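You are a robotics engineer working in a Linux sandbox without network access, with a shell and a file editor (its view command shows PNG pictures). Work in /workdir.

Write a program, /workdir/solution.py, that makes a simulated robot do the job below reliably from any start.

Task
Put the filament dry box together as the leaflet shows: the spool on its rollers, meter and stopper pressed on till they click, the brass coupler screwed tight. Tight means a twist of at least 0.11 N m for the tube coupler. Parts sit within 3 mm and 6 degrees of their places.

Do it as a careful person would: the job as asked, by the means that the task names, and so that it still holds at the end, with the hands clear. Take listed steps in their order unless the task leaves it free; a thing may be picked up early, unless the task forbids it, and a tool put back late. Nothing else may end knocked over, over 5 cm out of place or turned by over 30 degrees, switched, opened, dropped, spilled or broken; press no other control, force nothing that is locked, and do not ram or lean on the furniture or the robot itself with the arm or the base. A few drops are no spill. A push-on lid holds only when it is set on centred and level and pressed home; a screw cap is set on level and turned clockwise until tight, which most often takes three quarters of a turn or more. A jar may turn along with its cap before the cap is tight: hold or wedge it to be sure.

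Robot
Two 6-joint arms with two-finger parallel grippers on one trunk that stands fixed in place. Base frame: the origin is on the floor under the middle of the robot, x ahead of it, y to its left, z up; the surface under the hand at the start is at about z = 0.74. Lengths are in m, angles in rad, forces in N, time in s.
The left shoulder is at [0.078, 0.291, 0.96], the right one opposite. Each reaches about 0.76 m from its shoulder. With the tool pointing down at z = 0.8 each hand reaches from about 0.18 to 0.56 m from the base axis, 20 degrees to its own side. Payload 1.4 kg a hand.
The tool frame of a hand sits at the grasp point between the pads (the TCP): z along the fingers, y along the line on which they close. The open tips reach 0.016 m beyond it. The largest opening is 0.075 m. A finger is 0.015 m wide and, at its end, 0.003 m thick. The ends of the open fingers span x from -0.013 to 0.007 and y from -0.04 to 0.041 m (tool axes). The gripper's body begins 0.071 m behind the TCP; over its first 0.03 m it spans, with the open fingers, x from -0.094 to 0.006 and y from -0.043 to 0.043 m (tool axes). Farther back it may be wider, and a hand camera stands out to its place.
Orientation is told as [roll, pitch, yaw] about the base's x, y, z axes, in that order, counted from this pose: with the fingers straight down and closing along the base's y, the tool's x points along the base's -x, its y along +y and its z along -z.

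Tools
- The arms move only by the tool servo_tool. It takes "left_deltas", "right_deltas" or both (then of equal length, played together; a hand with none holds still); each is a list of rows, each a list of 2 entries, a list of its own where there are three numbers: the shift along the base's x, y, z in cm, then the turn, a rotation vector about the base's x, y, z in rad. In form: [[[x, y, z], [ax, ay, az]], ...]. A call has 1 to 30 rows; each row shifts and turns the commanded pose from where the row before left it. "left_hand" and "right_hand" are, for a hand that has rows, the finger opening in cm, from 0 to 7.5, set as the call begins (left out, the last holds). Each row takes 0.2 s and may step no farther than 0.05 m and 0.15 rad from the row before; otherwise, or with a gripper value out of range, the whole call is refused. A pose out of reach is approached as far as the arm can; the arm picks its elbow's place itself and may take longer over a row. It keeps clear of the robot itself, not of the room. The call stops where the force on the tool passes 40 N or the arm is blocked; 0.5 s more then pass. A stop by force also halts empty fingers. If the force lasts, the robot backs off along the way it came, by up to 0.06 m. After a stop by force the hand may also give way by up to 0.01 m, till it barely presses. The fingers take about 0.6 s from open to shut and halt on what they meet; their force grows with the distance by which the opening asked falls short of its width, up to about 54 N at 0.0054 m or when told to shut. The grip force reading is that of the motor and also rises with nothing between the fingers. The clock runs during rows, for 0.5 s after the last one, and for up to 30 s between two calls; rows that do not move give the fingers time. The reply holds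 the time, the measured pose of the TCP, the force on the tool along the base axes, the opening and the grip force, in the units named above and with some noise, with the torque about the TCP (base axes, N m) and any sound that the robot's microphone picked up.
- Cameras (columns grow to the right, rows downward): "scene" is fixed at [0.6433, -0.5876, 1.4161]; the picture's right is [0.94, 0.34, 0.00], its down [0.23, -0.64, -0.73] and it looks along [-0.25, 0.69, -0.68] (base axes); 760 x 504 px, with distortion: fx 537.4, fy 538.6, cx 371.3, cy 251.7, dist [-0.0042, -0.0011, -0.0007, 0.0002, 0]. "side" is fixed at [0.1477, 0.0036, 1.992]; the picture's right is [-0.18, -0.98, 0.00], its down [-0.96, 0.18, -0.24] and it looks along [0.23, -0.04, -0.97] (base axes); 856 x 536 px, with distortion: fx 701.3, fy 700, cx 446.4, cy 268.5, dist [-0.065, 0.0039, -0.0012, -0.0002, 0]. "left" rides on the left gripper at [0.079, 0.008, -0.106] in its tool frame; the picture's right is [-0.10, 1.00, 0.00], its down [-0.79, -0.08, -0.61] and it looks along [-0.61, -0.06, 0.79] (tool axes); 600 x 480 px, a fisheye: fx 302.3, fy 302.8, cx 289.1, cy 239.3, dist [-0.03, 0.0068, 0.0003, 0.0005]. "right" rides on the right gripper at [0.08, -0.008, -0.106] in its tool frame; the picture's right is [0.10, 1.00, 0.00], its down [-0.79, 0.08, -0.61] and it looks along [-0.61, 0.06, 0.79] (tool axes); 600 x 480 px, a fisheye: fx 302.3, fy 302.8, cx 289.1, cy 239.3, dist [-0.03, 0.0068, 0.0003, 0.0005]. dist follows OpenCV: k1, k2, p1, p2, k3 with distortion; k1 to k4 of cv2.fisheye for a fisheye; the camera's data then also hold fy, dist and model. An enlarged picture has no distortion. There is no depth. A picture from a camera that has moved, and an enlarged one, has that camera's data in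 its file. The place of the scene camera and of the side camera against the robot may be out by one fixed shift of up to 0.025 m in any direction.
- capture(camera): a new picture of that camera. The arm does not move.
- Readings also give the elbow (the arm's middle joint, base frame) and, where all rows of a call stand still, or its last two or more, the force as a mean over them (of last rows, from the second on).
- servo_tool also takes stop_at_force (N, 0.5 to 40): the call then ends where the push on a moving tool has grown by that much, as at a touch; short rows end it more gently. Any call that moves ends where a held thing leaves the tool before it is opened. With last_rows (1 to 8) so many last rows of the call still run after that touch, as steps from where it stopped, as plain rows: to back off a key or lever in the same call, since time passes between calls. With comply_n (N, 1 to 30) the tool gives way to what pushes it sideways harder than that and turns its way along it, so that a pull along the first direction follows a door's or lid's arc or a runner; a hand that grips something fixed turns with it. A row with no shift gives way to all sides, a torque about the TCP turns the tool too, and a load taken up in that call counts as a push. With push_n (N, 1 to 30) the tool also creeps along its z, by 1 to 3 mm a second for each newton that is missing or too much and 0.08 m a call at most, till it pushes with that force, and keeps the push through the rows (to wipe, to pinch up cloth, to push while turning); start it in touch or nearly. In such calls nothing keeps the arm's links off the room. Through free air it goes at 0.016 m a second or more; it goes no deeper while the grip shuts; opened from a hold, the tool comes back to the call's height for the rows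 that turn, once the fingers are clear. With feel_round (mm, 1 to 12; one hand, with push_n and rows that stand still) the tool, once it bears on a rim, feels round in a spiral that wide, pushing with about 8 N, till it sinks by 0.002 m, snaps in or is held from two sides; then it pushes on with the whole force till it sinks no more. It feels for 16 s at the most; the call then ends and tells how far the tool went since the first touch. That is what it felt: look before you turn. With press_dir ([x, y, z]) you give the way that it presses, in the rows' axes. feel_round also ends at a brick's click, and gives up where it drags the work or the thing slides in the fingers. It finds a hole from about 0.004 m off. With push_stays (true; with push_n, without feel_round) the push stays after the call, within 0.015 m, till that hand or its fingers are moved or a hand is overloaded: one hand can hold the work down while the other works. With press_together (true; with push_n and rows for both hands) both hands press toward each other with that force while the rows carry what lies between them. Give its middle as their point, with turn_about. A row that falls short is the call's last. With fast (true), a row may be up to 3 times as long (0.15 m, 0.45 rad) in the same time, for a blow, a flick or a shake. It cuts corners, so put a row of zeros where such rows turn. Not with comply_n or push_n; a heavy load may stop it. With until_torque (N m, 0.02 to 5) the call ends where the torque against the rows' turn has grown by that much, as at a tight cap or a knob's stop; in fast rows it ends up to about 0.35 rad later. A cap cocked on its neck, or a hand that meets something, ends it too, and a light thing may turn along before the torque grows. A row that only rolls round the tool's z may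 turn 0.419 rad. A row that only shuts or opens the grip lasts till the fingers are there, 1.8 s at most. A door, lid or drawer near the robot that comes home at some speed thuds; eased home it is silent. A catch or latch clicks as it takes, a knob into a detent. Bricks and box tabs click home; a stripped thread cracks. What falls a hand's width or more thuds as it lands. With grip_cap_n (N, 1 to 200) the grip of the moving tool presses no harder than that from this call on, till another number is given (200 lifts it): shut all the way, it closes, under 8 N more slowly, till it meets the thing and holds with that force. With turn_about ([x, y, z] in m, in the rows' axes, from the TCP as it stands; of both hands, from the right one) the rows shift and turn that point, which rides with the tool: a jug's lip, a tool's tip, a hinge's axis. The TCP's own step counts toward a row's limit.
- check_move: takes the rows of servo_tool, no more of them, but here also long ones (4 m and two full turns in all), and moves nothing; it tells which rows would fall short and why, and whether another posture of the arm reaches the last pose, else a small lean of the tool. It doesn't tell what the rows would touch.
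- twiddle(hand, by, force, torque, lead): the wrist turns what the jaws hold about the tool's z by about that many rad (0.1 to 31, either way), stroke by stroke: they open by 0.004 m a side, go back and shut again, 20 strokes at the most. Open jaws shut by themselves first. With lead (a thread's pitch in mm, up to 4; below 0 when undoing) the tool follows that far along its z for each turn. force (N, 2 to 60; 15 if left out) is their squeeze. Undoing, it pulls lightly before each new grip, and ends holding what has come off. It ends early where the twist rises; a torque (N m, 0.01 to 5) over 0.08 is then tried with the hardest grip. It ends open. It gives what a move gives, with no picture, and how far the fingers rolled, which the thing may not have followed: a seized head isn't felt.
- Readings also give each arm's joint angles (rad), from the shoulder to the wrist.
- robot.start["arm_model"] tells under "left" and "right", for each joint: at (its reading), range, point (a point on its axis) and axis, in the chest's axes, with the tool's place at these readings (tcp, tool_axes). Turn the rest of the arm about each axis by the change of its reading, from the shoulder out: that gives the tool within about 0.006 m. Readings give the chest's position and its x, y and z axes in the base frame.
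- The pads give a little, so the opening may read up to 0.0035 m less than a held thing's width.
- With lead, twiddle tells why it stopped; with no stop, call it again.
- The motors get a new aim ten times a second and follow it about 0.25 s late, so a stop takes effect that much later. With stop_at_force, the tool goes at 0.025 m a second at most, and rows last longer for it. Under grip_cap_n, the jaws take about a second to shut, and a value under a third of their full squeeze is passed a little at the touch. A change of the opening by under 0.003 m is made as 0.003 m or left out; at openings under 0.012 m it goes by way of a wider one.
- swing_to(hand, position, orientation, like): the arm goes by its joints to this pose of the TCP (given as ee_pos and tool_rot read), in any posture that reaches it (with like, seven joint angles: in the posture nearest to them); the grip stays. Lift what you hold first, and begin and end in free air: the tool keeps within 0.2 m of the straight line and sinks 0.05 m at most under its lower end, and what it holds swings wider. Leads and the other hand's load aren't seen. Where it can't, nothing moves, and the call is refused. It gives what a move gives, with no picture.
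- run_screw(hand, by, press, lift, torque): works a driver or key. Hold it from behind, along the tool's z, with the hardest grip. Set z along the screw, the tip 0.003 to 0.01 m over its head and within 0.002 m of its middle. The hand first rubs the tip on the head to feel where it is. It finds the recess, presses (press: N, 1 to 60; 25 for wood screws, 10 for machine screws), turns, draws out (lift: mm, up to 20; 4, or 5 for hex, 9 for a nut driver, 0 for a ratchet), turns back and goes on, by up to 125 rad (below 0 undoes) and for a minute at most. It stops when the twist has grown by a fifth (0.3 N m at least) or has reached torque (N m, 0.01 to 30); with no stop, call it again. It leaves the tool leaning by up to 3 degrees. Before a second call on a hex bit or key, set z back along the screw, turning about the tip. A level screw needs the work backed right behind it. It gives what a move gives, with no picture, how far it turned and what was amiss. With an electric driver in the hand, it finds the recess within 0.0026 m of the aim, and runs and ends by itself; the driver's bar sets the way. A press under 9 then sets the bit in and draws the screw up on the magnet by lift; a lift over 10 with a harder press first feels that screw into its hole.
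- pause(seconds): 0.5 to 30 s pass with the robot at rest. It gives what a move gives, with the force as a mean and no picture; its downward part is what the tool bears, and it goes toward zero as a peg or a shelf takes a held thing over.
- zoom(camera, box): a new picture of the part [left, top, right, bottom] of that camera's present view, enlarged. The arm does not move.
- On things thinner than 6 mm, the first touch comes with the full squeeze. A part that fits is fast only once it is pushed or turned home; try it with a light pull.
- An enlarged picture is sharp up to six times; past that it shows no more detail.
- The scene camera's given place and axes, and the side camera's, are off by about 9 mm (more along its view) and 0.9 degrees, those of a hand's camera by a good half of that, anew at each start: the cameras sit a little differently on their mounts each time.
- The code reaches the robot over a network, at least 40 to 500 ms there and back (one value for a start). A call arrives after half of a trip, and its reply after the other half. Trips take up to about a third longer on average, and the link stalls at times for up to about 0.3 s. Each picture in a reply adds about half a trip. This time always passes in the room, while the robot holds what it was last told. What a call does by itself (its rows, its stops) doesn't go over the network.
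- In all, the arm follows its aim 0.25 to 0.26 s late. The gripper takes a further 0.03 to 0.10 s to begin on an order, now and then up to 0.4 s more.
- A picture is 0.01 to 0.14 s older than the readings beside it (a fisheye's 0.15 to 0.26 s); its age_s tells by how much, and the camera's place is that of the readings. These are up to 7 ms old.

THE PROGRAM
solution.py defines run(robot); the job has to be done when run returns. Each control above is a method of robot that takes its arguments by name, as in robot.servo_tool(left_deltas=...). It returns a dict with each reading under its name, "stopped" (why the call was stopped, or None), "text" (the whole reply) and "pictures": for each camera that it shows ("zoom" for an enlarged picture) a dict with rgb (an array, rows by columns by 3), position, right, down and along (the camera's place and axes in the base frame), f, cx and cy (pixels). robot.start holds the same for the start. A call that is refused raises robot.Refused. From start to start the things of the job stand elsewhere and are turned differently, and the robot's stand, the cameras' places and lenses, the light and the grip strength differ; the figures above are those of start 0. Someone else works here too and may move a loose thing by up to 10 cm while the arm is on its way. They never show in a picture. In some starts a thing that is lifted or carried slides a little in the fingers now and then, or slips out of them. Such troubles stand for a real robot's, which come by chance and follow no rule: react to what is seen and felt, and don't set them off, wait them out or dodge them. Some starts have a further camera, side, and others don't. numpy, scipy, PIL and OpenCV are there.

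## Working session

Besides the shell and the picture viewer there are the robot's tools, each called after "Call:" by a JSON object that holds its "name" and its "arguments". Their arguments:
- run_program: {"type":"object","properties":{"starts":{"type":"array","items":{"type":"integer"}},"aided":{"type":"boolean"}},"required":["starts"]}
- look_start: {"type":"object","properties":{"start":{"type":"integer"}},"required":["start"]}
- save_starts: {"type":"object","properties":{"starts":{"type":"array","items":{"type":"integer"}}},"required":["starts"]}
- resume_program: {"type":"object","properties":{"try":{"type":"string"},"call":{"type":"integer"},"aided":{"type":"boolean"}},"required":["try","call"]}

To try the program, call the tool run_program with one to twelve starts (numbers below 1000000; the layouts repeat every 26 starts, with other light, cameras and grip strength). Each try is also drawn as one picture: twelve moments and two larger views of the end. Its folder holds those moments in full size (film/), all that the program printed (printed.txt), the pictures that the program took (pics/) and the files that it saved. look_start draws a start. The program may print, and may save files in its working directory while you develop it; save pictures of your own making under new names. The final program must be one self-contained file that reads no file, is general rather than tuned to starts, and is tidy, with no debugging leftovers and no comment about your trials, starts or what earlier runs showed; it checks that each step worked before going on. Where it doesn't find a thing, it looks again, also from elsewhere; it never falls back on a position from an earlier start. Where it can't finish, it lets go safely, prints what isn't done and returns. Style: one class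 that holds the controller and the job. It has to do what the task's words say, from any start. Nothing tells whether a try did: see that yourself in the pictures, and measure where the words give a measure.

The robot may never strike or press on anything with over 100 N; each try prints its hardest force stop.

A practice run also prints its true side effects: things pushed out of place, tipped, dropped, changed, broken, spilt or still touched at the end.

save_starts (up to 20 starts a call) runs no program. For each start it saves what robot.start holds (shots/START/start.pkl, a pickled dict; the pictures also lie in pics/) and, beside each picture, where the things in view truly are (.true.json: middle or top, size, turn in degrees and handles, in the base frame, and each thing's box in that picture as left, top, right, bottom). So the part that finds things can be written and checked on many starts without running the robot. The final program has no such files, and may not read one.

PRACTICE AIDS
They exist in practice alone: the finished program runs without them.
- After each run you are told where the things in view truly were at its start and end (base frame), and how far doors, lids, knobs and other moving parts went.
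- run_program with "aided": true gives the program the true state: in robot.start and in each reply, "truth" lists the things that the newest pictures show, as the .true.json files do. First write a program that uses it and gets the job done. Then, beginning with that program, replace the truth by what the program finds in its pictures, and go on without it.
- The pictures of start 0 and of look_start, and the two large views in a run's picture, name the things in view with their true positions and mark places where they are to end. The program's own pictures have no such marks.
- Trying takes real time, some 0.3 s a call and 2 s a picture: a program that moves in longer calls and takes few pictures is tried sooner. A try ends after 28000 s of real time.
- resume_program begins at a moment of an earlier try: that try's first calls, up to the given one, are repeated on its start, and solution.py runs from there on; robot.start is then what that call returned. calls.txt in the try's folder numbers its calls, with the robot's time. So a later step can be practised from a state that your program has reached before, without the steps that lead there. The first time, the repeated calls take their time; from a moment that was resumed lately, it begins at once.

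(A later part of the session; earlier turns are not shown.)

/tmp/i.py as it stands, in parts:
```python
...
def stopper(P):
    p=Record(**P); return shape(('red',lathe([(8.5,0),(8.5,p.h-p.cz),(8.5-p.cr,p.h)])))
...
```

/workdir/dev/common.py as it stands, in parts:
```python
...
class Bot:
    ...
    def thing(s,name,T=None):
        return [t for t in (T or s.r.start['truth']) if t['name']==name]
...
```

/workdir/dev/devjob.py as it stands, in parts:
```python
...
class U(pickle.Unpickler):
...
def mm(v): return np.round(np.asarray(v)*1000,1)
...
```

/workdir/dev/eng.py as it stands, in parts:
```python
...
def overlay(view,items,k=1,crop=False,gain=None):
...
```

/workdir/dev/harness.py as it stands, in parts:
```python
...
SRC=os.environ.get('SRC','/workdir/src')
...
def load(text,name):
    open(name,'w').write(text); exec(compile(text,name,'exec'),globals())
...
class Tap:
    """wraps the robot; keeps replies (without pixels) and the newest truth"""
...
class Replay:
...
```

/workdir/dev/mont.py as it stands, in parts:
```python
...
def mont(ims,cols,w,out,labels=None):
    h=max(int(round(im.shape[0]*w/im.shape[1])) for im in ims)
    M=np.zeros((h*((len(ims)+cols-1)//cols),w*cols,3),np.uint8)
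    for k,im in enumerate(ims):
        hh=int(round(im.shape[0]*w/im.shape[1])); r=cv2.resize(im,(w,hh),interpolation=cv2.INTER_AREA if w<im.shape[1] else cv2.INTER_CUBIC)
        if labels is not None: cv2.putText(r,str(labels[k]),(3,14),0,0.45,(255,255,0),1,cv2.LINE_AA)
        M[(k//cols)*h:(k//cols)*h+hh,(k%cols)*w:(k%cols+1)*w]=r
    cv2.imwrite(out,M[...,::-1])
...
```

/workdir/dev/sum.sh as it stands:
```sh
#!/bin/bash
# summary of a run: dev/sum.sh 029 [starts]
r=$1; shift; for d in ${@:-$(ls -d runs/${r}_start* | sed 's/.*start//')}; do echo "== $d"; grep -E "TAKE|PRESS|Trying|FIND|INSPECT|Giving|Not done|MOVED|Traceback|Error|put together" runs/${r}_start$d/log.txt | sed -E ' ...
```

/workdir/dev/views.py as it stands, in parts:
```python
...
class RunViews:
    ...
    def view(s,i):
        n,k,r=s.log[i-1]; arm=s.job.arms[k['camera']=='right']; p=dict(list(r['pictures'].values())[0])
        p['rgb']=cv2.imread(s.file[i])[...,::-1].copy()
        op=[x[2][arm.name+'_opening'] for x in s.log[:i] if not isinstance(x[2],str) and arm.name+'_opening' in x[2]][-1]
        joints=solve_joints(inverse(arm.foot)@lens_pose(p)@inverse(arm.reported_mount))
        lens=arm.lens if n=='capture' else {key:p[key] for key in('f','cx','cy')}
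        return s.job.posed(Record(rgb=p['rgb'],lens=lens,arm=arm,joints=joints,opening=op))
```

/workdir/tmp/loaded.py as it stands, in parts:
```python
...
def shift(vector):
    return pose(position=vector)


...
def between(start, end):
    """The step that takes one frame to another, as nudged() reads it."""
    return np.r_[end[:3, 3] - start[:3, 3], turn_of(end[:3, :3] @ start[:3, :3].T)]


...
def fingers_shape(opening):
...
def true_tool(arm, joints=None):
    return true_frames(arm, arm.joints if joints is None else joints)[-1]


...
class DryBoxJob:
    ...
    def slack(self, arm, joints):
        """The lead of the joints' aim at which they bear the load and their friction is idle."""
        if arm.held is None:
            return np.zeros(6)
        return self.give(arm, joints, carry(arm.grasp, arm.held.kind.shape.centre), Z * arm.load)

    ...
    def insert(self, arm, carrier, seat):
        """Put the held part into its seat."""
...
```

```bash
cd /workdir; cp -r src bak/src_029; cat > dev/dump.py <<'E'
"""replay a run and dump its drives and fits: SRC=bak/src_029 python3 dev/dump.py 029 19"""
import sys,io,contextlib; sys.path.insert(0,'/workdir/dev')
from devjob import *
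run,st=sys.argv[1:3]; os.chdir('/workdir/tmp'); D=[];F=[]
class RP(Replay):
    def __getattr__(s,name):
        f=super().__getattr__(name)
        def g(**k):
            s.last=s.files[0] if s.files else None; return f(**k)
        return g
class X(Dev):
    def shot(s,*a): pass
    def log(s,*a): pass
    def picture(s,*a,**k):
        v=super().picture(*a,**k); v.file=s.robot.r.last; return v
    def drive(s,arm,path,fine=False,free=True,**k):
        d=dict(n=s.robot.n,arm=arm.name,j0=arm.joints,goal=np.array(path)[-1],c0=arm.command,r0=arm.reading,sense0=arm.sense,play=arm.play,fine=fine,free=free,held=arm.held and arm.held.name,load=arm.load,rows=len(path),by=sys._getframe(1).f_code.co_name+'<'+sys._getframe(2).f_code.co_name,slack=s.slack(arm,np.array(path)[-1]),errors=arm.errors,foot=arm.foot)
        try: return super().drive(arm,path,fine,free,**k)
        finally: d.update(j1=arm.joints,c1=arm.command,r1=arm.reading,sense1=arm.sense,force=arm.force,torque=arm.torque); D.append(d)
    def best_fit(s,thing,view,start,likely,possible):
        r=super().best_fit(thing,view,start,likely,possible); arm=view.arm
        F.append(dict(n=s.robot.n,by=sys._getframe(1).f_code.co_name,name=thing.name,file=view.file,lens=view.lens,pose=view.pose,tool=true_tool(arm,view.joints),opening=view.opening,tone=view.tone,arm=arm.name,start=start,likely=likely,possible=possible,found=r.pose,support=r.support,seen=r.seen,
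                      held=arm.held and arm.held.name,poses={n:t.pose for n,t in s.things.items()},carriers={n:t.carrier and t.carrier.name for n,t in s.things.items()},truth=dict(s.robot.truth),fresh=[t['name'] for t in s.robot.r.log[s.robot.r.i-1][2].get('truth') or []]))
        return r
job=X(Tap(RP(f'/workdir/runs/{run}_start{st}')))
with contextlib.redirect_stdout(io.StringIO()):
    try: job.run()
    except Done as e: print(e,file=sys.stderr)
pickle.dump(dict(drives=D,fits=F),open(f'/workdir/tmp/dump_{run}_{st}.pkl','wb')); print(st,len(D),len(F),job.robot.n)
E
(for s in 19 15 17 11; do SRC=/workdir/bak/src_029 python3 dev/dump.py 029 $s; done > tmp/d1.txt 2>&1 &) ; (for s in 20 18 24; do SRC=/workdir/bak/src_029 python3 dev/dump.py 029 $s; done > tmp/d2.txt 2>&1 &); awk -F'[][ ]' '$2>=329 && $2<=372' runs/029_start24/log.txt | cut -c1-170
```

```text
[329 571s]   refit base sup 0.14 seen 0.13 moved [-0.5 -0.  -0.   0.  -0.2  0. ]
[329 571s]   refit hood sup 0.60 seen 0.40 moved [-3.5  0.9  2.4 -2.4 30.2 -4.8]
[329 571s]   judge hood seated [1.  0.6] 1.2deg False 0.00 [([1.0, -0.0, 91.5], 180.0, 0)]
[329 571s] PLACED hood [([1.0, -0.0, 91.5], 180.0, 0)]
[329 571s] TAKE stopper right cost 0.68 width 17 tilt 29 to hood
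[334 595s]   refit stopper sup 0.79 seen 0.68 moved [  2.1   3.5  -1.6   1.2 -15.2  -6.8]
[337 600s]   settle [-0.3  4.7  2.6] -> [  0.6  -0.9   1.1 -16.3 -11.4  -9.1] 2 steps
[339 602s]   refit stopper sup 0.46 seen 0.68 moved [ 0.1  0.2 -0.4  1.3 -0.5  0.5]
[342 606s]   settle [ 1.7 -1.4 -2.3] -> [ 0.3 -2.  -0.5  2.  -3.5 -1.6] 3 steps
[345 610s]   hold open 16.1 sup 0.40 seen 0.48 moved [ 0.   0.   0.2  2.  -2.5 -0.2]
[347 615s]   hold open 16.1 sup 0.28 seen 0.47 moved [-0.3 -0.   0.5  3.9 -0.2 -7.2]
[348 615s]   refit hood sup 0.58 seen 0.13 moved [ 2.  -0.3 -0.9  6.5 -7.3 -5.2]
[350 618s]   hold open 16.1 sup 0.31 seen 0.47 moved [ 0.2 -0.  -0.3  0.8  1.9 -3. ]
[351 618s]   refit hood sup 0.57 seen 0.12 moved [ 0.8  0.8  1.   0.8 -4.5  1.5]
[354 623s]   settle [ 2.1  3.4 -0.4] -> [-0.5 -0.2 -0.5 -9.9 -0.1  2. ] 3 steps
[355 623s]   hold open 16.1 sup 0.33 seen 0.47 moved [-0.1  0.   0.1 -1.8 -1.3  0.4]
[356 623s]   refit hood sup 0.57 seen 0.13 moved [-0.2  0.   0.1 -0.8  0.6  0.9]
[356 623s]   settle [-0.7 -0.1 -0.5] -> [ -0.7  -0.1  -0.5 -12.7   1.1   2.4] 0 steps
[357 626s]   dip: off [1.5 0.6 4.7] rim 8.2
[358 628s]   lower: off [1.6 0.5 6.3] F [4.5 3.1 1.6] 1 steps
[359 628s]   hold open 16.1 sup 0.35 seen 0.47 moved [ -0.1   0.1  -0.1  -4.5 -19.2   3. ]
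[360 628s]   refit hood sup 0.52 seen 0.11 moved [ 0.7  0.8 -0.6  3.1 -2.6 -1. ]
[360 628s]   entered False [1.3 6.8] 1.5deg [([-44.6, 22.8, 165.5], 18.0, 1)]
[362 631s]   hold open 16.1 sup 0.35 seen 0.47 moved [ 0.  -0.   0.  -1.4 -0.7  0.8]
[363 631s]   refit hood sup 0.57 seen 0.12 moved [-0.2 -0.1 -0.9 -1.   0.5  2.3]
[368 639s]   settle [ 0.5  2.7 -3.9] -> [ -0.2   0.1   0.6   1.8 -17.9  -5.5] 5 steps
[369 639s]   hold open 16.1 sup 0.35 seen 0.46 moved [-0.   0.1 -0.  -2.5 -1.6  2.5]
[370 639s]   refit hood sup 0.56 seen 0.11 moved [ 0.2 -0.4 -0.1 -0.6 -0.1  0.2]
[370 639s]   settle [ 0.1 -0.4  0.4] -> [  0.1  -0.4   0.4  -2.5 -17.8  -4.3] 0 steps
[371 642s]   dip: off [0.4 0.6 7.1] rim 8.2
```

```bash
cd /workdir; for s in 15 17 18 19 20 24; do echo == $s; grep -E "TAKE (stopper|meter|coupler)|dip:|lower:|entered|Trying" runs/029_start$s/log.txt | awk '/TAKE (stopper|meter|coupler).*hood/{on=1} on' | sed -E 's/^\[([0-9]+) [0-9]+s\] +/\1 /; s/ rim.*//; s/ steps//; s/ +/ /g; s/\[ /[/g; s/ F \[.*\]//; s/cost.*tilt/tilt/; s/: off//' | uniq | awk '/dip|lower/{printf "%s | ",$0; next} {print}' | grep -v "^[0-9]* TAKE coupler" | head -19 | cut -c1-170; done
```

```text
== 15
350 TAKE stopper left tilt 24 to hood
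375 dip [-0.6 0. 6. ] | 377 lower [0.6 -0.3 -0. ] 2 | 379 entered True [0.6 2.2] 0.1deg [([-45.4, 23.2, 160.5], 231.0, 1)]
398 TAKE meter right tilt 7 to hood
421 dip [-1.1 -0.3 0.6] | 423 lower [-0.2 -0.5 -2.2] 2 | 425 entered True [0.4 0.4] 2.2deg [([62.0, 0.1, 160.5], 180.0, 2)]
473 dip [-0.2 -0.2 7.9] | 475 lower [0.1 0.5 7.4] 2 | 477 entered False [0.8 9.1] 0.8deg [([-76.8, -14.3, 169.5], 35.0, 7)]
484 dip [1.2 0. 9.1] | 486 lower [1.2 0.1 8.6] 2 | 488 entered False [1.1 8.7] 1.1deg [([-75.8, -14.3, 169.5], 36.0, 7)]
500 dip [-0.3 -0.3 7.8] | 502 lower [-0.3 1.5 2.3] 2 | 504 entered True [0.1 3.9] 1.3deg [([-76.7, -15.3, 163.5], 35.0, 0)]
Trying again: no clear way for the left arm.
== 17
336 TAKE stopper right tilt 8 to hood
354 dip [0.1 -0.4 2.8] | 355 lower [0.3 -1.1 1.9] 1 | 357 entered True [0.3 0.1] 6.5deg [([44.9, -22.4, 160.5], 11.0, 0)]
374 TAKE meter right tilt 3 to board
390 lower [0.7 0.4 2.6] 1 | 394 TAKE meter right tilt 10 to hood
418 dip [0.5 -1.5 2.4] | 420 lower [0.8 0. -0.2] 2 | 422 entered True [0.8 0.6] 0.6deg [([-62.0, 1.2, 160.5], 1.0, 1)]
Trying again: the coupler is not where it was.
485 dip [-0.6 0.6 1.4] | 486 lower [-0.2 0.1 2.1] 1 | 488 entered True [0.7 2.7] 3.1deg [([74.9, 16.1, 163.5], -16.0, 0)]
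== 18
324 TAKE stopper left tilt 10 to hood
357 dip [-0.1 -0.3 8.2] | 360 lower [-0.3 -1.4 -0.4] 3 | 362 entered True [0.9 2. ] 0.2deg [([-47.3, 24.0, 160.5], -12.0, 0)]
381 TAKE meter left tilt 1 to hood
406 dip [-0.6 0.5 1.7] | 407 lower [-0.5 0.5 0.2] 1 | 409 entered True [0.5 0.4] 0.6deg [([60.2, 0.2, 161.5], -180.0, 2)]
460 dip [0.3 -0.6 7. ] | 462 lower [-0.5 -0.3 2.4] 2 | 464 entered True [0.4 3.8] 1.2deg [([-76.0, -14.7, 163.5], -345.0, 0)]
== 19
967 TAKE stopper left tilt 14 to hood
Trying again: the stopper can't be set down from this grasp.
979 entered False [174.8 129. ] 90.7deg [([-221.2, 34.5, 33.5], 75.0, 11)]
Trying again: the stopper slipped out of the fingers.
989 TAKE stopper left tilt 9 to hood
1008 dip [0.9 -0.4 9.4] | 1010 lower [1. 0.1 9.4] 2 | 1012 entered False [0.8 9.6] 0.7deg [([-43.9, 22.3, 167.5], -6.0, 179)]
1023 dip [0. -0.5 9.6] | 1025 lower [-0. -0.3 9.1] 2 | 1027 entered False [0.3 9.7] 0.7deg [([-45.1, 21.6, 167.5], -6.0, 179)]
1034 dip [-0.2 -0.5 9.8] | 1036 lower [-0.1 -0.7 9.2] 2 | 1038 entered False [0.3 9.7] 0.8deg [([-44.2, 21.3, 167.5], -6.0, 179)]
1045 dip [0.4 -0.5 9.4] | 1047 lower [0.7 -0.1 9. ] 2 | 1049 entered False [0.2 9.7] 0.5deg [([-44.9, 22.5, 167.5], -6.0, 179)]
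Trying again: the hood doesn't take the stopper.
1050 entered False [1.8 17.6] 0.2deg [([-44.4, 20.3, 174.5], -6.0, 179)]
1057 lower [-1.9 0.7 0.4] 2 | 1072 TAKE stopper left tilt 7 to hood
1095 dip [0.4 -0.1 8.8] | 1097 lower [0.3 -0.5 8.2] 2 | 1099 entered False [0.3 8.8] 0.9deg [([-44.9, 22.5, 167.5], 225.0, 178)]
1108 dip [1. 0.4 8.7] | 1110 lower [0.7 0.1 8.2] 2 | 1112 entered False [0.6 8.9] 0.8deg [([-45.6, 23.7, 167.5], 224.0, 178)]
1119 dip [0.6 -0. 8.6] | 1121 lower [0.5 -0.1 8.1] 2 | 1123 entered False [0.5 8.8] 0.8deg [([-44.6, 23.5, 167.5], 224.0, 178)]
1131 dip [0.8 -0.4 10.7] | 1133 lower [0.5 -0.2 8.1] 2 | 1135 entered False [0.2 9. ] 0.6deg [([-44.6, 23.5, 167.5], 225.0, 178)]
Trying again: the hood doesn't take the stopper.
1136 entered False [0.7 16.9] 0.6deg [([-44.6, 23.5, 174.5], 224.0, 179)]
1144 lower [0.1 -0.2 6.3] 2 | 1159 TAKE stopper left tilt 8 to hood
== 20
306 TAKE stopper right tilt 13 to hood
364 dip [1.1 0.9 9.6] | 366 lower [1.7 1.1 8.6] 2 | 368 entered False [11.5 11.3] 2.7deg [([48.1, -31.3, 167.5], 267.0, 166)]
411 dip [0.6 -0.8 9.6] | 413 lower [10.9 1.2 10.3] 2 | 415 entered False [3.7 7.7] 3.3deg [([45.5, 30.8, 183.5], 263.0, 157)]
423 dip [-0.5 -0.3 4.7] | 424 lower [0.3 0.3 -5.6] 1 | 426 entered False [0.5 5.6] 0.9deg [([40.5, 28.7, 167.5], 263.0, 153)]
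437 dip [-0.4 0.3 5.9] | 438 lower [0.3 0.6 -4. ] 1 | 440 entered True [0.9 4.1] 0.6deg [([39.5, 28.7, 168.5], 263.0, 153)]
469 TAKE stopper right tilt 20 to hood
Trying again: the stopper is not where it was.
481 TAKE stopper right tilt 7 to hood
504 dip [-1.2 1. 8. ] | 505 lower [-0.8 0.5 9.7] 1 | 507 entered False [1.1 10.2] 0.4deg [([46.4, -22.2, 167.5], -87.0, 179)]
514 dip [0.6 -0.5 9.8] | 516 lower [0.8 -0.2 9. ] 2 | 518 entered False [0.6 10.2] 0.9deg [([47.4, -21.2, 167.5], -88.0, 178)]
525 dip [1.4 -0.6 10. ] | 527 lower [1.2 -0.3 9.3] 2 | 529 entered False [1.2 10.2] 0.7deg [([47.0, -21.0, 167.5], -89.0, 179)]
538 dip [0.7 0.2 9.9] | 540 lower [3.2 0.7 9.4] 2 | 542 entered False [3. 10.3] 0.8deg [([45.0, -19.0, 167.5], -89.0, 179)]
Trying again: the hood doesn't take the stopper.
543 entered False [0.2 17. ] 0.7deg [([46.0, -22.0, 172.5], -89.0, 179)]
550 lower [0.4 -0.2 2.3] 2 | 565 TAKE stopper right tilt 8 to hood
Trying again: the right hand met something.
625 entered False [6.4 16. ] 7.2deg [([37.0, -35.2, 162.5], -96.0, 139)]
Trying again: the stopper can't be set down from this grasp.
627 entered False [4.3 20.5] 14.2deg [([37.5, -37.4, 166.5], -96.0, 139)]
== 24
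329 TAKE stopper right tilt 29 to hood
357 dip [1.5 0.6 4.7] | 358 lower [1.6 0.5 6.3] 1 | 360 entered False [1.3 6.8] 1.5deg [([-44.6, 22.8, 165.5], 18.0, 1)]
371 dip [0.4 0.6 7.1] | 373 lower [0.5 0.1 1.7] 2 | 375 entered False [1.6 1.7] 24.8deg [([-44.6, 21.8, 160.5], 18.0, 0)]
390 dip [-0.2 -0.5 7.9] | 392 lower [2.7 0.7 6.8] 2 | 394 entered False [2.5 7.5] 1.5deg [([-45.6, 25.8, 170.5], 17.0, 26)]
410 dip [0.1 0.1 7.6] | 412 lower [1.9 1.4 7.6] 2 | 414 entered False [2.6 7.5] 1.2deg [([-46.6, 24.8, 170.5], 17.0, 26)]
Trying again: the hood doesn't take the stopper.
415 entered False [1.6 18.6] 0.3deg [([-44.6, 21.8, 179.5], 17.0, 25)]
422 lower [0.9 1.4 -2.2] 2 | 438 TAKE stopper right tilt 29 to hood
461 dip [0.2 1. 6.4] | 463 lower [1.7 1.2 1.2] 2 | 465 entered True [0.9 3.5] 1.1deg [([-44.6, 22.8, 160.5], 112.0, 1)]
483 TAKE meter right tilt 19 to hood
507 dip [0.2 0.3 3.1] | 508 lower [1.4 1.7 -1.2] 1 | 510 entered True [1.4 0. ] 0.5deg [([63.0, 0.9, 161.5], 179.0, 2)]
581 dip [-1.5 -1.2 6.8] | Trying again: the right arm doesn't reach there.
581 entered False [1.9 6.8] 2.6deg [([-75.3, -15.7, 165.5], 107.0, 5)]
Trying again: the coupler slipped out of the fingers.
Trying again: the coupler was not found.
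```

```bash
cd /workdir; cat tmp/d1.txt tmp/d2.txt; python3 - <<'E'
import sys,glob,os; sys.path.insert(0,'dev'); from mont import *
fs=[f for f in sorted(glob.glob('runs/029_start24/o_*.jpg')) if 334<=int(os.path.basename(f)[2:6])<=394 and 'hood' not in f][:10]
fs+=[f for f in sorted(glob.glob('runs/029_start20/o_*.jpg')) if 306<=int(os.path.basename(f)[2:6])<=345 and 'hood' not in f and 'base' not in f][:5]
fs+=[f for f in sorted(glob.glob('runs/029_start19/o_*.jpg')) if 967<=int(os.path.basename(f)[2:6])<=1005 and 'hood' not in f and 'base' not in f][:5]
mont([cv2.imread(f)[...,::-1] for f in fs],5,340,'/workdir/tmp/m.png',[f[14:16]+' '+os.path.basename(f)[2:-4] for f in fs])
E
```

```text
(no output)
```

View /workdir/tmp/m.png

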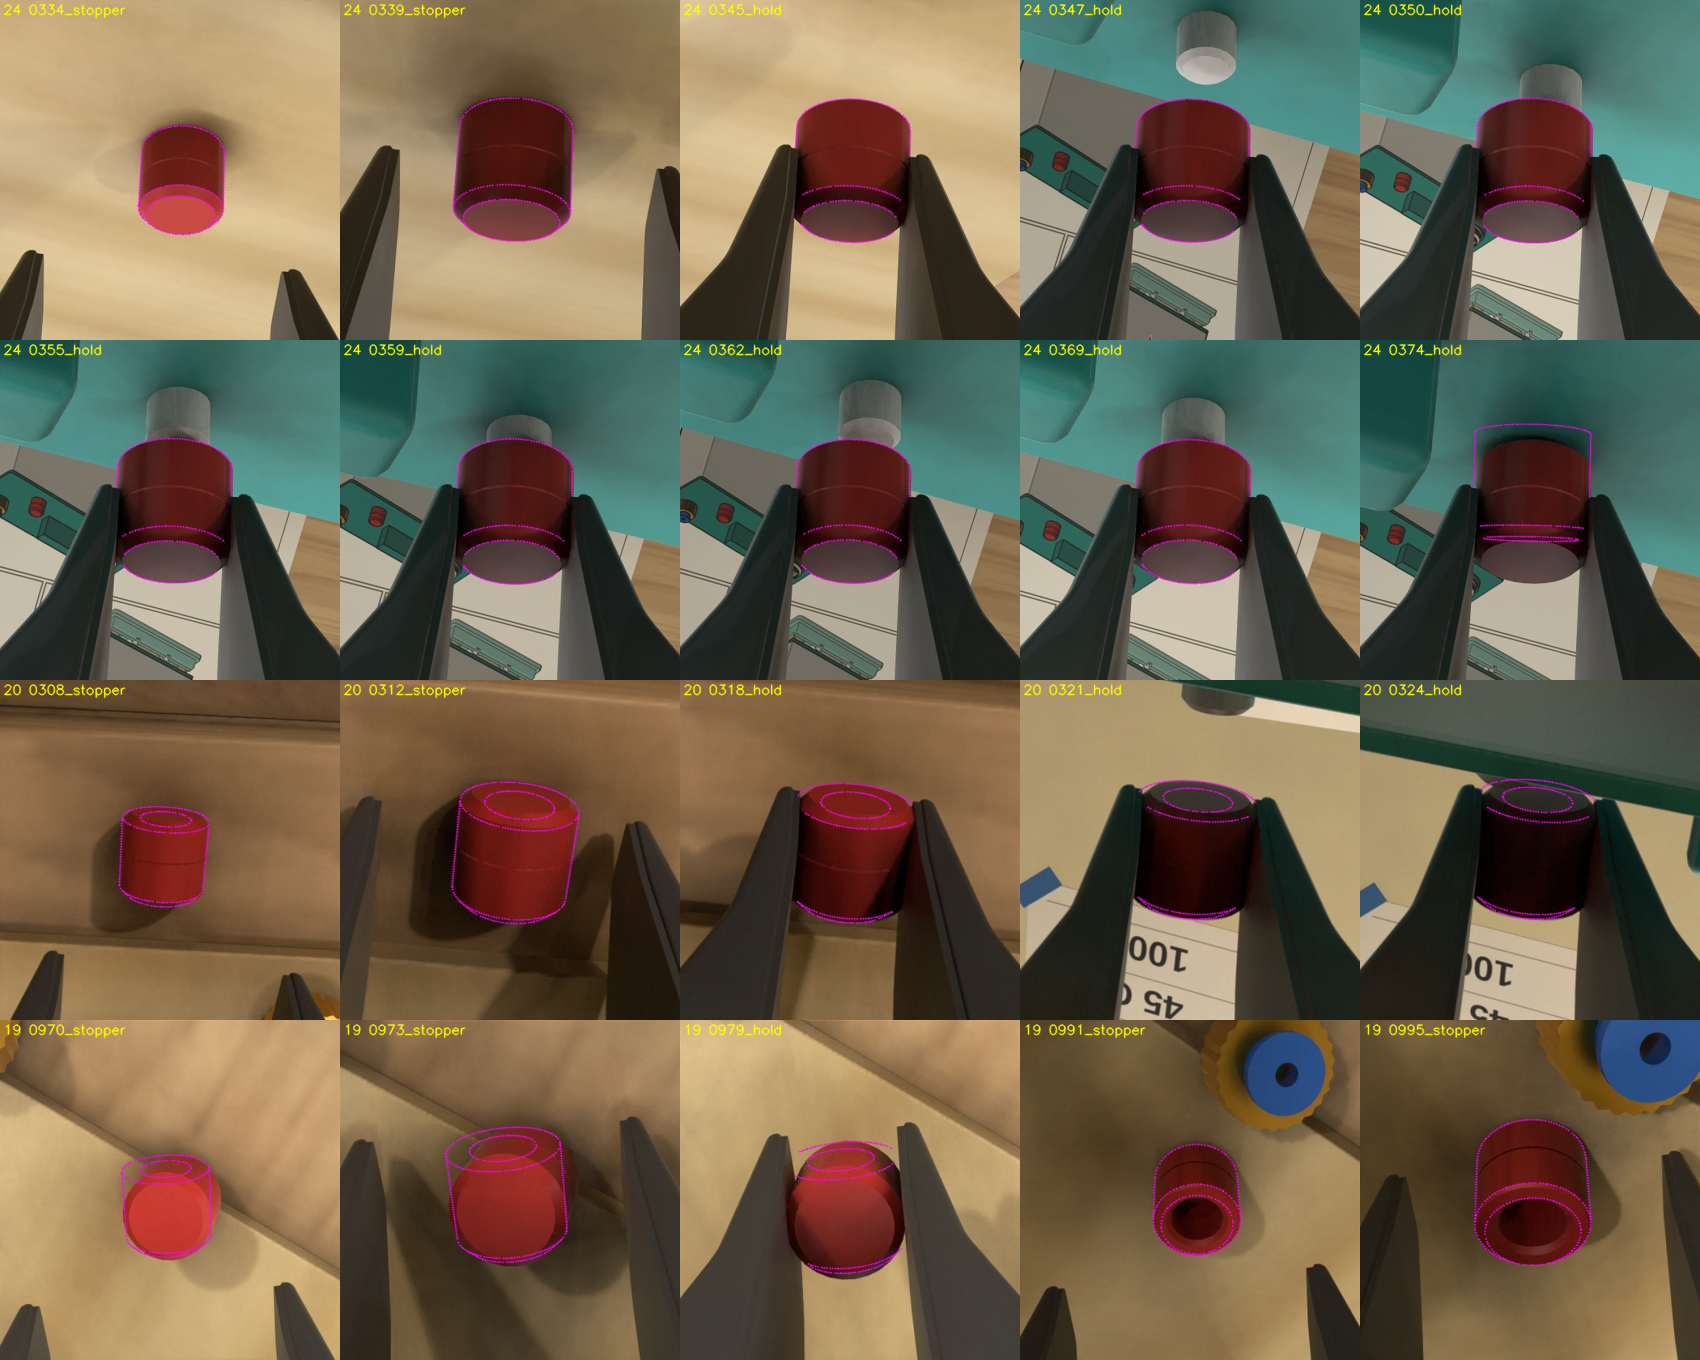

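```bash
cd /workdir; cat src/f_search.py; cat tmp/d1.txt tmp/d2.txt; dev/sum.sh 029 11 | cut -c1-700; python3 - <<'E'
import sys,glob,os; sys.path.insert(0,'dev'); from mont import *
fs=[f for f in sorted(glob.glob('runs/029_start11/o_*stopper.jpg'))][:5]
mont([cv2.imread(f)[...,::-1] for f in fs],5,300,'/workdir/tmp/m.png',[f[14:16]+' '+os.path.basename(f)[2:-4] for f in fs])
E
```

```text
# ---------------------------------------------------------------- searching by colour

WOOD_COLOURED = ("lit granule", "lit card")
LARGE = 0.35        # things of this size lie flat on the table


def spots_in(area, spacing):
    return block(*(np.arange(low, high, spacing) for low, high in area.T), (BOARD + 0.014,))


def open_sight(view):
    """Which pixels of a view are covered neither by the hand nor by the rim of the lens."""
    if "open" not in view.cache:
        height, width = view.rgb.shape[:2]
        grid = np.stack(np.meshgrid(np.arange(3, width, 6), np.arange(3, height, 6)), -1)
        rays = sight_lines(view.lens, grid.reshape(-1, 2))
        free = (rays[:, 2] > np.cos(58 * DEG)) & ~hidden(view.pose[:3, 3], carry(view.pose, rays), view.blockers)
        free = cv2.erode(free.reshape(grid.shape[:2]).astype(np.uint8), np.ones((3, 3)))
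        view.cache["open"] = cv2.resize(free, (width, height), interpolation=cv2.INTER_NEAREST).astype(np.float32)
    return view.cache["open"]


def depth_map(view, others):
    """Distance from the camera to the (shape, pose) pairs, for each pixel of a view."""
    height, width = view.rgb.shape[:2]
    grid = np.stack(np.meshgrid(np.arange(2, width, 4), np.arange(2, height, 4)), -1)
    depths = first_hits(view.pose[:3, 3], sight_lines(view.lens, grid.reshape(-1, 2)) @ view.pose[:3, :3].T, others)
    depths = np.minimum(depths, 9).reshape(grid.shape[:2]).astype(np.float32)
    return cv2.resize(cv2.erode(depths, np.ones((2, 2))), (width, height), interpolation=cv2.INTER_NEAREST)


def colour_volumes(views, paints, axes):
    """For each paint and each voxel of a grid, the share of the views in which the voxel shows that paint."""
    points = np.stack(np.meshgrid(*axes, indexing="ij"), -1).reshape(len(axes[0]), -1, 3).astype(np.float32)
    votes = np.zeros((*points.shape[:2], len(paints)), np.float32)
    weights = np.full((*points.shape[:2], 1), 5, np.float32)
    for view in views:
        local = carry(inverse(view.pose).astype(np.float32), points)
        tones = np.log(blurred(view, 1.0) + 4) - view.tone
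        layers = [likeness(tones, PAINT_NAMES.index(paint)) for paint in paints] + [open_sight(view) * view.cache.get("depth", 9)]
        layers = cv2.remap(np.dstack(layers).astype(np.float32), project(view.lens, local).astype(np.float32), None, cv2.INTER_NEAREST)
        distances = length(local)[..., None]
        weight = (distances < layers[..., -1:]) * (local[..., 2:] > 0.02) / (0.04 + distances ** 2)
        votes += weight * layers[..., :-1]
        weights += weight
    return np.ascontiguousarray((votes / weights).reshape(*map(len, axes), -1).transpose(3, 2, 0, 1))


@functools.lru_cache
def templates(name, rest):
    """For each paint of a resting thing, points about it with the share of the views from above that show them so."""
    kind, tilt = KINDS[name], KINDS[name].rests[rest][0]
    corners = carry(tilt, kind.shape.corners)
    low, high = corners.min(0), corners.max(0)
    points = np.random.default_rng(0).uniform(low - kind.voxel * (X + Y) * 2.5, high + kind.voxel * (2.5 - Z), (6000, 3))
    seen = []
    for k in range(14):
        eye = (low + high) / 2 + turn(Z * k * 2.4) @ turn(Y * 0.23 * np.sqrt(k)) @ Z * 0.4
        local = carry(inverse(tilt), np.r_[[eye], points])
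        seen.append(cast(kind.shape, local[0], unit(local[1:] - local[0]))[1])
    seen, result = np.array(seen), []
    for paint in kind.paints:
        shares = np.mean(seen == PAINT_NAMES.index(paint.split()[-1]), 0, np.float32)
        unlike = (shares < 0.3 * shares.max()) & (np.mean(seen < 0, 0) < (0.35 if paint in WOOD_COLOURED else 2))
        chosen = np.r_[np.flatnonzero(shares >= 0.65 * shares.max())[:50], np.flatnonzero(unlike)[:80]]
        result.append((points[chosen] - Z * low[2], shares[chosen]))
    return shift(-Z * low[2]) @ tilt, result


def concordance(volume, cells, shares, size):
    """For each place of a template in a volume, how well the two agree: 1 if fully, 0 if not at all."""
    total, squares, products = np.zeros((3, *size), np.float32)
    for (i, j, k), share in zip(cells, shares - shares.mean()):
        window = volume[k, i:i + size[0], j:j + size[1]]
        total += window
        squares += window * window
        products += share * window
    return 2 * products / (squares - 2 * shares.mean() * total + shares @ shares + 1e-3)


def search(kind, views, area, levels):
    """Likely poses of a kind of thing that rests at one of the levels, the best first."""
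    rests = [templates(kind.name, rest) for rest in range(len(kind.rests))]
    every = np.concatenate([points for _, paints in rests for points, _ in paints])
    pad = int(length(every[:, :2]).max() / kind.voxel) + 1
    axes = [np.arange(low - pad * kind.voxel, high + pad * kind.voxel, kind.voxel) for low, high in area.T]
    axes.append(np.arange(min(levels), max(levels) + every[:, 2].max() + kind.voxel, kind.voxel))
    volumes = colour_volumes(views, kind.paints, axes)
    size, found = np.array(volumes.shape[2:]) - 2 * pad, []
    for number, ((_, yaws), (rest, paints)) in enumerate(zip(kind.rests, rests)):
        for yaw, level in itertools.product(yaws, levels):
            frame, scores = standing(Z * level, yaw * DEG), -0.12 * (number > 0) - 0.05 * (level > levels[0])
            for volume, (points, shares) in zip(volumes, paints):
                cells = np.round((carry(frame, points) - Z * axes[2][0]) / kind.voxel).astype(int) + [pad, pad, 0]
                scores = scores + concordance(volume, cells, shares, size) / len(paints)
            peaks = np.argwhere((scores == cv2.dilate(scores, np.ones((7, 7)))) & (scores > 0.15))
            found += [Record(score=scores[i, j], pose=shift([axes[0][i + pad], axes[1][j + pad], 0]) @ frame @ rest)
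                      for i, j in peaks]
    return sorted(found, key=lambda guess: -guess.score)


def distinct(guesses, apart, turned=np.pi):
    """The guesses without those that lie as near to a better one as the given distance and angle."""
    kept = []
    for guess in guesses[:1500]:
        if not any(length(guess.pose[:3, 3] - other.pose[:3, 3]) < apart
                   and np.trace(guess.pose[:3, :3].T @ other.pose[:3, :3]) >= 1 + 2 * np.cos(turned) - 1e-6 for other in kept):
            kept.append(guess)
            if len(kept) == 30:
                break
    return kept


def best_views(views, points, others, count):
    """The views that show most of some points, from nearby and from different sides."""
    usable = []
    for view in views:
        eye, shown = view.pose[:3, 3], points[in_picture(view, points, 8)]
        share = np.sum(~hidden(eye, shown, [*view.blockers, *others])) / len(points)
        if share > 0.2:
            usable.append(Record(view=view, direction=unit(eye - points.mean(0)), merit=share / length(eye - points.mean(0))))
    chosen = []
    while usable and len(chosen) < count:
        best = usable.pop(int(np.argmax([each.merit for each in usable])))
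        chosen.append(best.view)
        for each in usable:
            each.merit *= min(1, 0.5 + length(each.direction - best.direction))
    return chosen


def candidates(kind, views, area, levels, things, tries=16):
    """Poses of a kind of thing whose colours and edges the views show where no known thing is, the best first."""
    others = [(thing.kind.shape, thing.pose) for thing in things]
    solids = [solid for thing in things for solid in placed(thing.kind.solids, thing.pose)]
    for view in views:
        view.cache["depth"] = depth_map(view, others)
    guesses = search(kind, views, area, levels)[:1500]
    if guesses:
        cores = carry_each(np.array([guess.pose for guess in guesses]), kind.core)
        guesses = list(itertools.compress(guesses, clearance(cores, np.zeros(cores.shape[1]), solids) > -0.008))
    grain, found = kind.voxel / MM, []
    spread = np.array([2 * kind.voxel] * 3 + [0.12] * 3)
    if kind.size > LARGE:
        spread[2:5] = 0.001, 0.002, 0.002
    for guess in distinct(guesses, 4 * kind.voxel, 28 * DEG)[:tries]:
        if guess.score > 0.55 * guesses[0].score:
            chosen = best_views(views, carry(guess.pose, kind.core), others, 4)
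            result = fit(kind.shape, guess.pose, chosen, spread,
                         (2.5 * grain, 1.6 * grain, grain, 3, 2.5), 160, others=others)
            result.score = result.support + 0.5 * guess.score
            found.append(result)
    return sorted(found, key=lambda result: -result.score)
== 11
40 rol1 R 1.31/41|71 rol2 R 1.01/30|98 car1 L 0.25/21|140 car2 L 7.19/3 to board|160 car2 R 3.90/50 to board|181 car2 R 0.50/20|218 INSP*|227 spool R 0.81/6|264 INSP*|271 hood L 1.82/50|315 INSPECT ['hood']|318 stopper L 1.03/30|!! the stopper was missed by the fingers.|331 FIND stopper [ 294.5 -170.7  752.5]|341 stopper L 1.43/27|!! the stopper was missed by the fingers.|355 FIND stopper [ 288.6 -167.3  752.6]|365 stopper L 0.77/27|!! the stopper was missed by the fingers.|379 FIND stopper [ 289.3 -167.5  752.7]|389 stopper L 0.80/29|!! the stopper was missed by the fingers.|401 FIND stopper [ 294.2 -170.1  752.3]|411 stopper L 1.13/30|!! the stopper was missed by the fingers.|427 FIND stop
```

View /workdir/tmp/m.png

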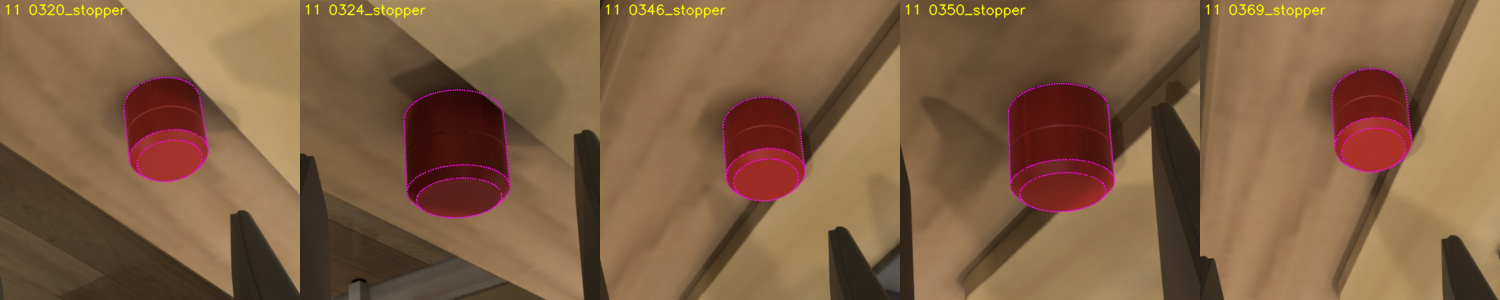

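```bash
cd /workdir; awk -F'[][ ]' '$2>=318 && $2<=331' runs/029_start11/log.txt | cut -c1-170; python3 - <<'E'
import pickle,sys; sys.path.insert(0,'dev')
d=pickle.load(open('runs/029_start11/tape.pkl','rb'))
for i,(n,k,r) in enumerate(d['log'],1):
    if i>318 and isinstance(r,dict) and k.get('left_hand',1)==0: print(i,r['left_opening'],r['left_ft_force'],[(t['centre'],t['tilt']) for t in d['log'][i-2][2].get('truth',[]) if 'stopper' in t['name']])
E
cat tmp/d1.txt tmp/d2.txt
```

```text
[318 592s]   refit base sup 0.19 seen 0.12 moved [-1.7  0.9 -0.2 -0.2 -0.7  1.7]
[318 592s]   refit hood sup 0.63 seen 0.48 moved [-1.3  2.3  2.5 -2.4 27.1 -4.1]
[318 592s]   judge hood seated [2.  0.6] 1.6deg False 0.00 [([-0.0, 0.0, 91.5], 180.0, 0)]
[318 592s] PLACED hood [([-0.0, 0.0, 91.5], 180.0, 0)]
[318 592s] TAKE stopper left cost 1.03 width 17 tilt 30 to hood
[320 597s]   refit stopper sup 0.71 seen 0.69 moved [ 8.1  5.9 -0.1  3.2 59.1 18.6]
[322 600s]   settle [ 0.2 -4.3  4.1] -> [-0.2  0.8 -1.4 10.3 -3.9 -1.5] 1 steps
[324 602s]   refit stopper sup 0.60 seen 0.68 moved [ 0.3 -0.6  0.  -2.   4.8  1. ]
[327 606s]   settle [-1.5  1.7 -0.5] -> [ 0.3 -0.6 -0.2 -5.3  3.5 -8.4] 3 steps
[331 612s] FIND stopper [ 294.5 -170.7  752.5]
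328 0.0 [-2.7, 4.5, 1.4] [([0.296, -0.181, 0.748], 0)]
352 0.0 [-1.5, 3.7, 1.6] [([0.296, -0.181, 0.748], 0)]
376 0.0 [-1.0, 2.0, 0.8] [([0.296, -0.181, 0.748], 0)]
398 0.0 [-0.9, 1.5, 1.0] [([0.296, -0.181, 0.748], 0)]
424 0.0003 [-1.1, 3.2, 0.4] [([0.296, -0.181, 0.748], 0)]
447 0.0 [-1.6, 4.6, 0.2] [([0.296, -0.181, 0.748], 0)]
470 0.0 [-0.9, 2.1, 1.1] [([0.296, -0.181, 0.748], 0)]
491 0.0003 [-0.9, 3.3, 1.4] [([0.296, -0.181, 0.748], 0)]
514 0.0 [-2.2, 3.2, 1.0] [([0.296, -0.181, 0.748], 0)]
```

```bash
cd /workdir; cat > tmp/q1.py <<'E'
import sys; sys.path.insert(0,'/workdir/dev')
from devjob import *
for f in sorted(glob.glob('/workdir/states/*'),key=lambda f:int(''.join(c for c in os.path.basename(f) if c.isdigit()))):
    d=U(open(f,'rb')).load()
    print(os.path.basename(f),*[mm(between(a.reported_mount,a.mount)) for a in d['arms']])
E
cp runs/029_start24/state_survey.pkl tmp/s24.pkl; ls states | head -3; python3 tmp/q1.py; python3 - <<'E'
import pickle
d=pickle.load(open('/workdir/runs/029_start11/tape.pkl','rb'))
print([d['log'][i][2].get('left_opening') for i in range(318,328)])
E
```

```text
0.pkl
1.pkl
10.pkl
0.pkl [-5.5 -0.1 10.3  0.4 -3.5 -2.8] [-3.3 -2.4  1.8  1.8 -0.8  1.4]
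1.pkl [  3.3   4.8   0.4 -10.5  -0.2  -0.9] [ 7.1 -2.2 -7.3  0.5  0.2  1.2]
2.pkl [11.9 -3.6 -1.4 -3.9 -2.3  3.4] [ 1.9 -2.6 -3.5  0.3 -3.9  2.6]
3.pkl [ 5.5  1.4 -4.3 -2.4 -3.2  1.2] [-7.4 -3.9  7.2 -2.2 -3.   2.5]
4.pkl [-7.6  3.4  6.3 -6.3 -2.8  8.8] [-5.6  4.7  1.2 -3.3 -3.5  0.3]
5.pkl [ 1.9  3.1 -0.3 -4.4 -3.1  7. ] [-4.3 -4.  -4.3  1.2 -1.8  4.1]
6.pkl [-10.9   0.5   7.2   0.2  -1.3  -2.6] [-0.1 -0.2 -4.1  2.5 -4.7  2.6]
7.pkl [-1.4 -2.9  7.8 -2.5 -4.6  3.4] [-8.2  1.   2.5 -4.1 -1.1 -1.5]
8.pkl [-4.2 -6.2  3.2  1.  -4.   0.2] [ 5.5  2.4 -1.4 -2.7 -1.   0.7]
9.pkl [-3.9  1.4  1.4  2.4 -4.4 -0.3] [-3.4 -2.4  1.7 -1.9 -0.9 -1.5]
10.pkl [1.2 1.5 4.8 2.  4.  1.3] [ 2.1 -6.4 -1.7  1.3 -1.8 -0.6]
11.pkl [-12.9   2.4  10.2   0.8  -3.3  -0.7] [ 0.1  0.2 11.   2.1 -3.8 -2.4]
12.pkl [ 3.2  0.6 -6.6  0.  -2.9  4.3] [-5.2  4.3 10.  -4.6 -0.8 -3.5]
13.pkl [  6.7  -3.1 -10.4   0.9  -7.2   5.9] [-5.4 -1.6  9.4 -0.5 -2.1  4.9]
14.pkl [  3.5   2.8   6.9 -10.2  -1.   -1.3] [ 1.8  0.5  0.6 -0.8 -4.  -1.8]
15.pkl [-2.9  0.8  0.7  3.3  3.  -3.1] [ 5.2  0.2 -3.7 -8.8 -4.9  0.6]
16.pkl [ 5.8 -3.3  0.3 -2.6 -1.2 -6.3] [ 0.7 -4.7 -5.6 -4.6 -7.6  1.7]
17.pkl [-0.5  1.7 -5.5 -4.5 -4.9  3.3] [-0.8  0.2 -2.  -2.6  2.3  2.2]
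18.pkl [-0.1 -4.1  3.9 -1.3 -4.  -2.1] [ 2.8  1.9 -6.6 -1.2  2.3 -5.4]
19.pkl [ 5.4  0.7 -5.2  2.6  3.   4.8] [ 0.2 -1.6 -0.2 -0.9 -3.1 -0.6]
20.pkl [-3.4 -0.9  4.5 -2.3 -2.9  6.2] [ 1.5 -3.1  6.9  5.9 -2.7 -2.9]
21.pkl [ 0.6 -2.2 -1.2  4.2 -1.7  4.4] [-0.9 -4.9 -0.6  5.2 -5.2 -5.3]
22.pkl [ 0.  -4.3 -3.3 -3.3 -3.4  1.5] [ 3.6  1.4  1.7 -3.1 -2.2 -4.1]
23.pkl [ 0.9 -1.7  4.  -1.9  2.5  4.4] [ 0.8  2.7  5.  -2.  -0.8 -1.8]
[0.0385, None, 0.0385, 0.0385, 0.0385, None, 0.0385, 0.0385, 0.0385, 0.0]
```

```bash
cd /workdir; cat > tmp/q2.py <<'E'
import sys; sys.path.insert(0,'/workdir/dev')
from devjob import *
d=U(open('/workdir/runs/029_start11/state_survey.pkl','rb')).load(); arm=d['arms'][0]
T=pickle.load(open('/workdir/runs/029_start11/tape.pkl','rb')); R=Replay('/workdir/runs/029_start11')
ims=[]; k=0
for i,(n,kw,r) in enumerate(T['log'],1):
    if isinstance(r,dict) and r.get('pictures'):
        f=R.files[k]; k+=1
        if n=='zoom' and kw['camera']=='left' and (i<45 or i in (324,)):
            p=r['pictures']['zoom']; v=Record(rgb=cv2.imread(f)[...,::-1].copy(),lens={x:p[x] for x in('f','cx','cy')},pose=arm.mount,cache={},blockers=[(PALM,np.eye(4))],tone=np.median(arm.tones,0).astype(np.float32))
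            op=r.get('left_opening',0.0385 if i>100 else .075); print(i,kw,op)
            ims.append(overlay(v,[(fingers_shape(op),np.eye(4))]))
            v.pose=arm.reported_mount
            if i<45:
                for st in ([0,0,0],[10,0,0],[0,0,-10],[15,0,-15],[20,0,-20],[-10,0,10]):
                    g=fit(fingers_shape(OPEN),shift(np.array(st)*MM),[v],[0.012]*3+[.006]*3,(14,10,6,4,2,1,.7),prior=np.eye(4)); print(st,mm(between(np.eye(4),g.pose)),round(g.support,2),round(g.seen,2))
mont(ims,3,550,'/workdir/tmp/m.png')
E
python3 tmp/q2.py; cat tmp/d1.txt tmp/d2.txt
```

```text
23 {'camera': 'left', 'box': [190, 160, 390, 360]} 0.075
[0, 0, 0] [ 5.6  0.9  5.3 -2.4  1.1 -0.1] 0.19 0.24
[10, 0, 0] [ 5.6  0.9  5.3 -2.5  1.1  0. ] 0.19 0.24
[0, 0, -10] [ 5.6  0.9  5.2 -2.5  1.1 -0. ] 0.19 0.23
[15, 0, -15] [ 5.6  0.9  5.2 -2.4  1.  -0. ] 0.19 0.24
[20, 0, -20] [ 5.8  0.8  4.8 -2.5  0.9  0.1] 0.19 0.23
[-10, 0, 10] [ 3.7  1.8  8.9 -3.1  2.2 -0.3] 0.2 0.25
27 {'camera': 'left', 'box': [190, 160, 390, 360]} 0.075
[0, 0, 0] [ 13.1  -2.3 -10.3  -0.5   2.1   1.2] 0.55 0.17
[10, 0, 0] [ 13.1  -2.3 -10.3  -0.2   2.2   1. ] 0.54 0.17
[0, 0, -10] [ 13.1  -2.3 -10.2  -0.7   1.9   1.5] 0.55 0.17
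[15, 0, -15] [ 13.1  -2.3 -10.3  -0.5   2.    1.4] 0.54 0.17
[20, 0, -20] [ 13.1  -2.3 -10.2  -0.8   1.9   1.5] 0.55 0.17
[-10, 0, 10] [ 13.1  -2.3 -10.3  -0.4   2.1   1.3] 0.55 0.17
324 {'camera': 'left', 'box': [232, 147, 333, 247]} 0.0385
```

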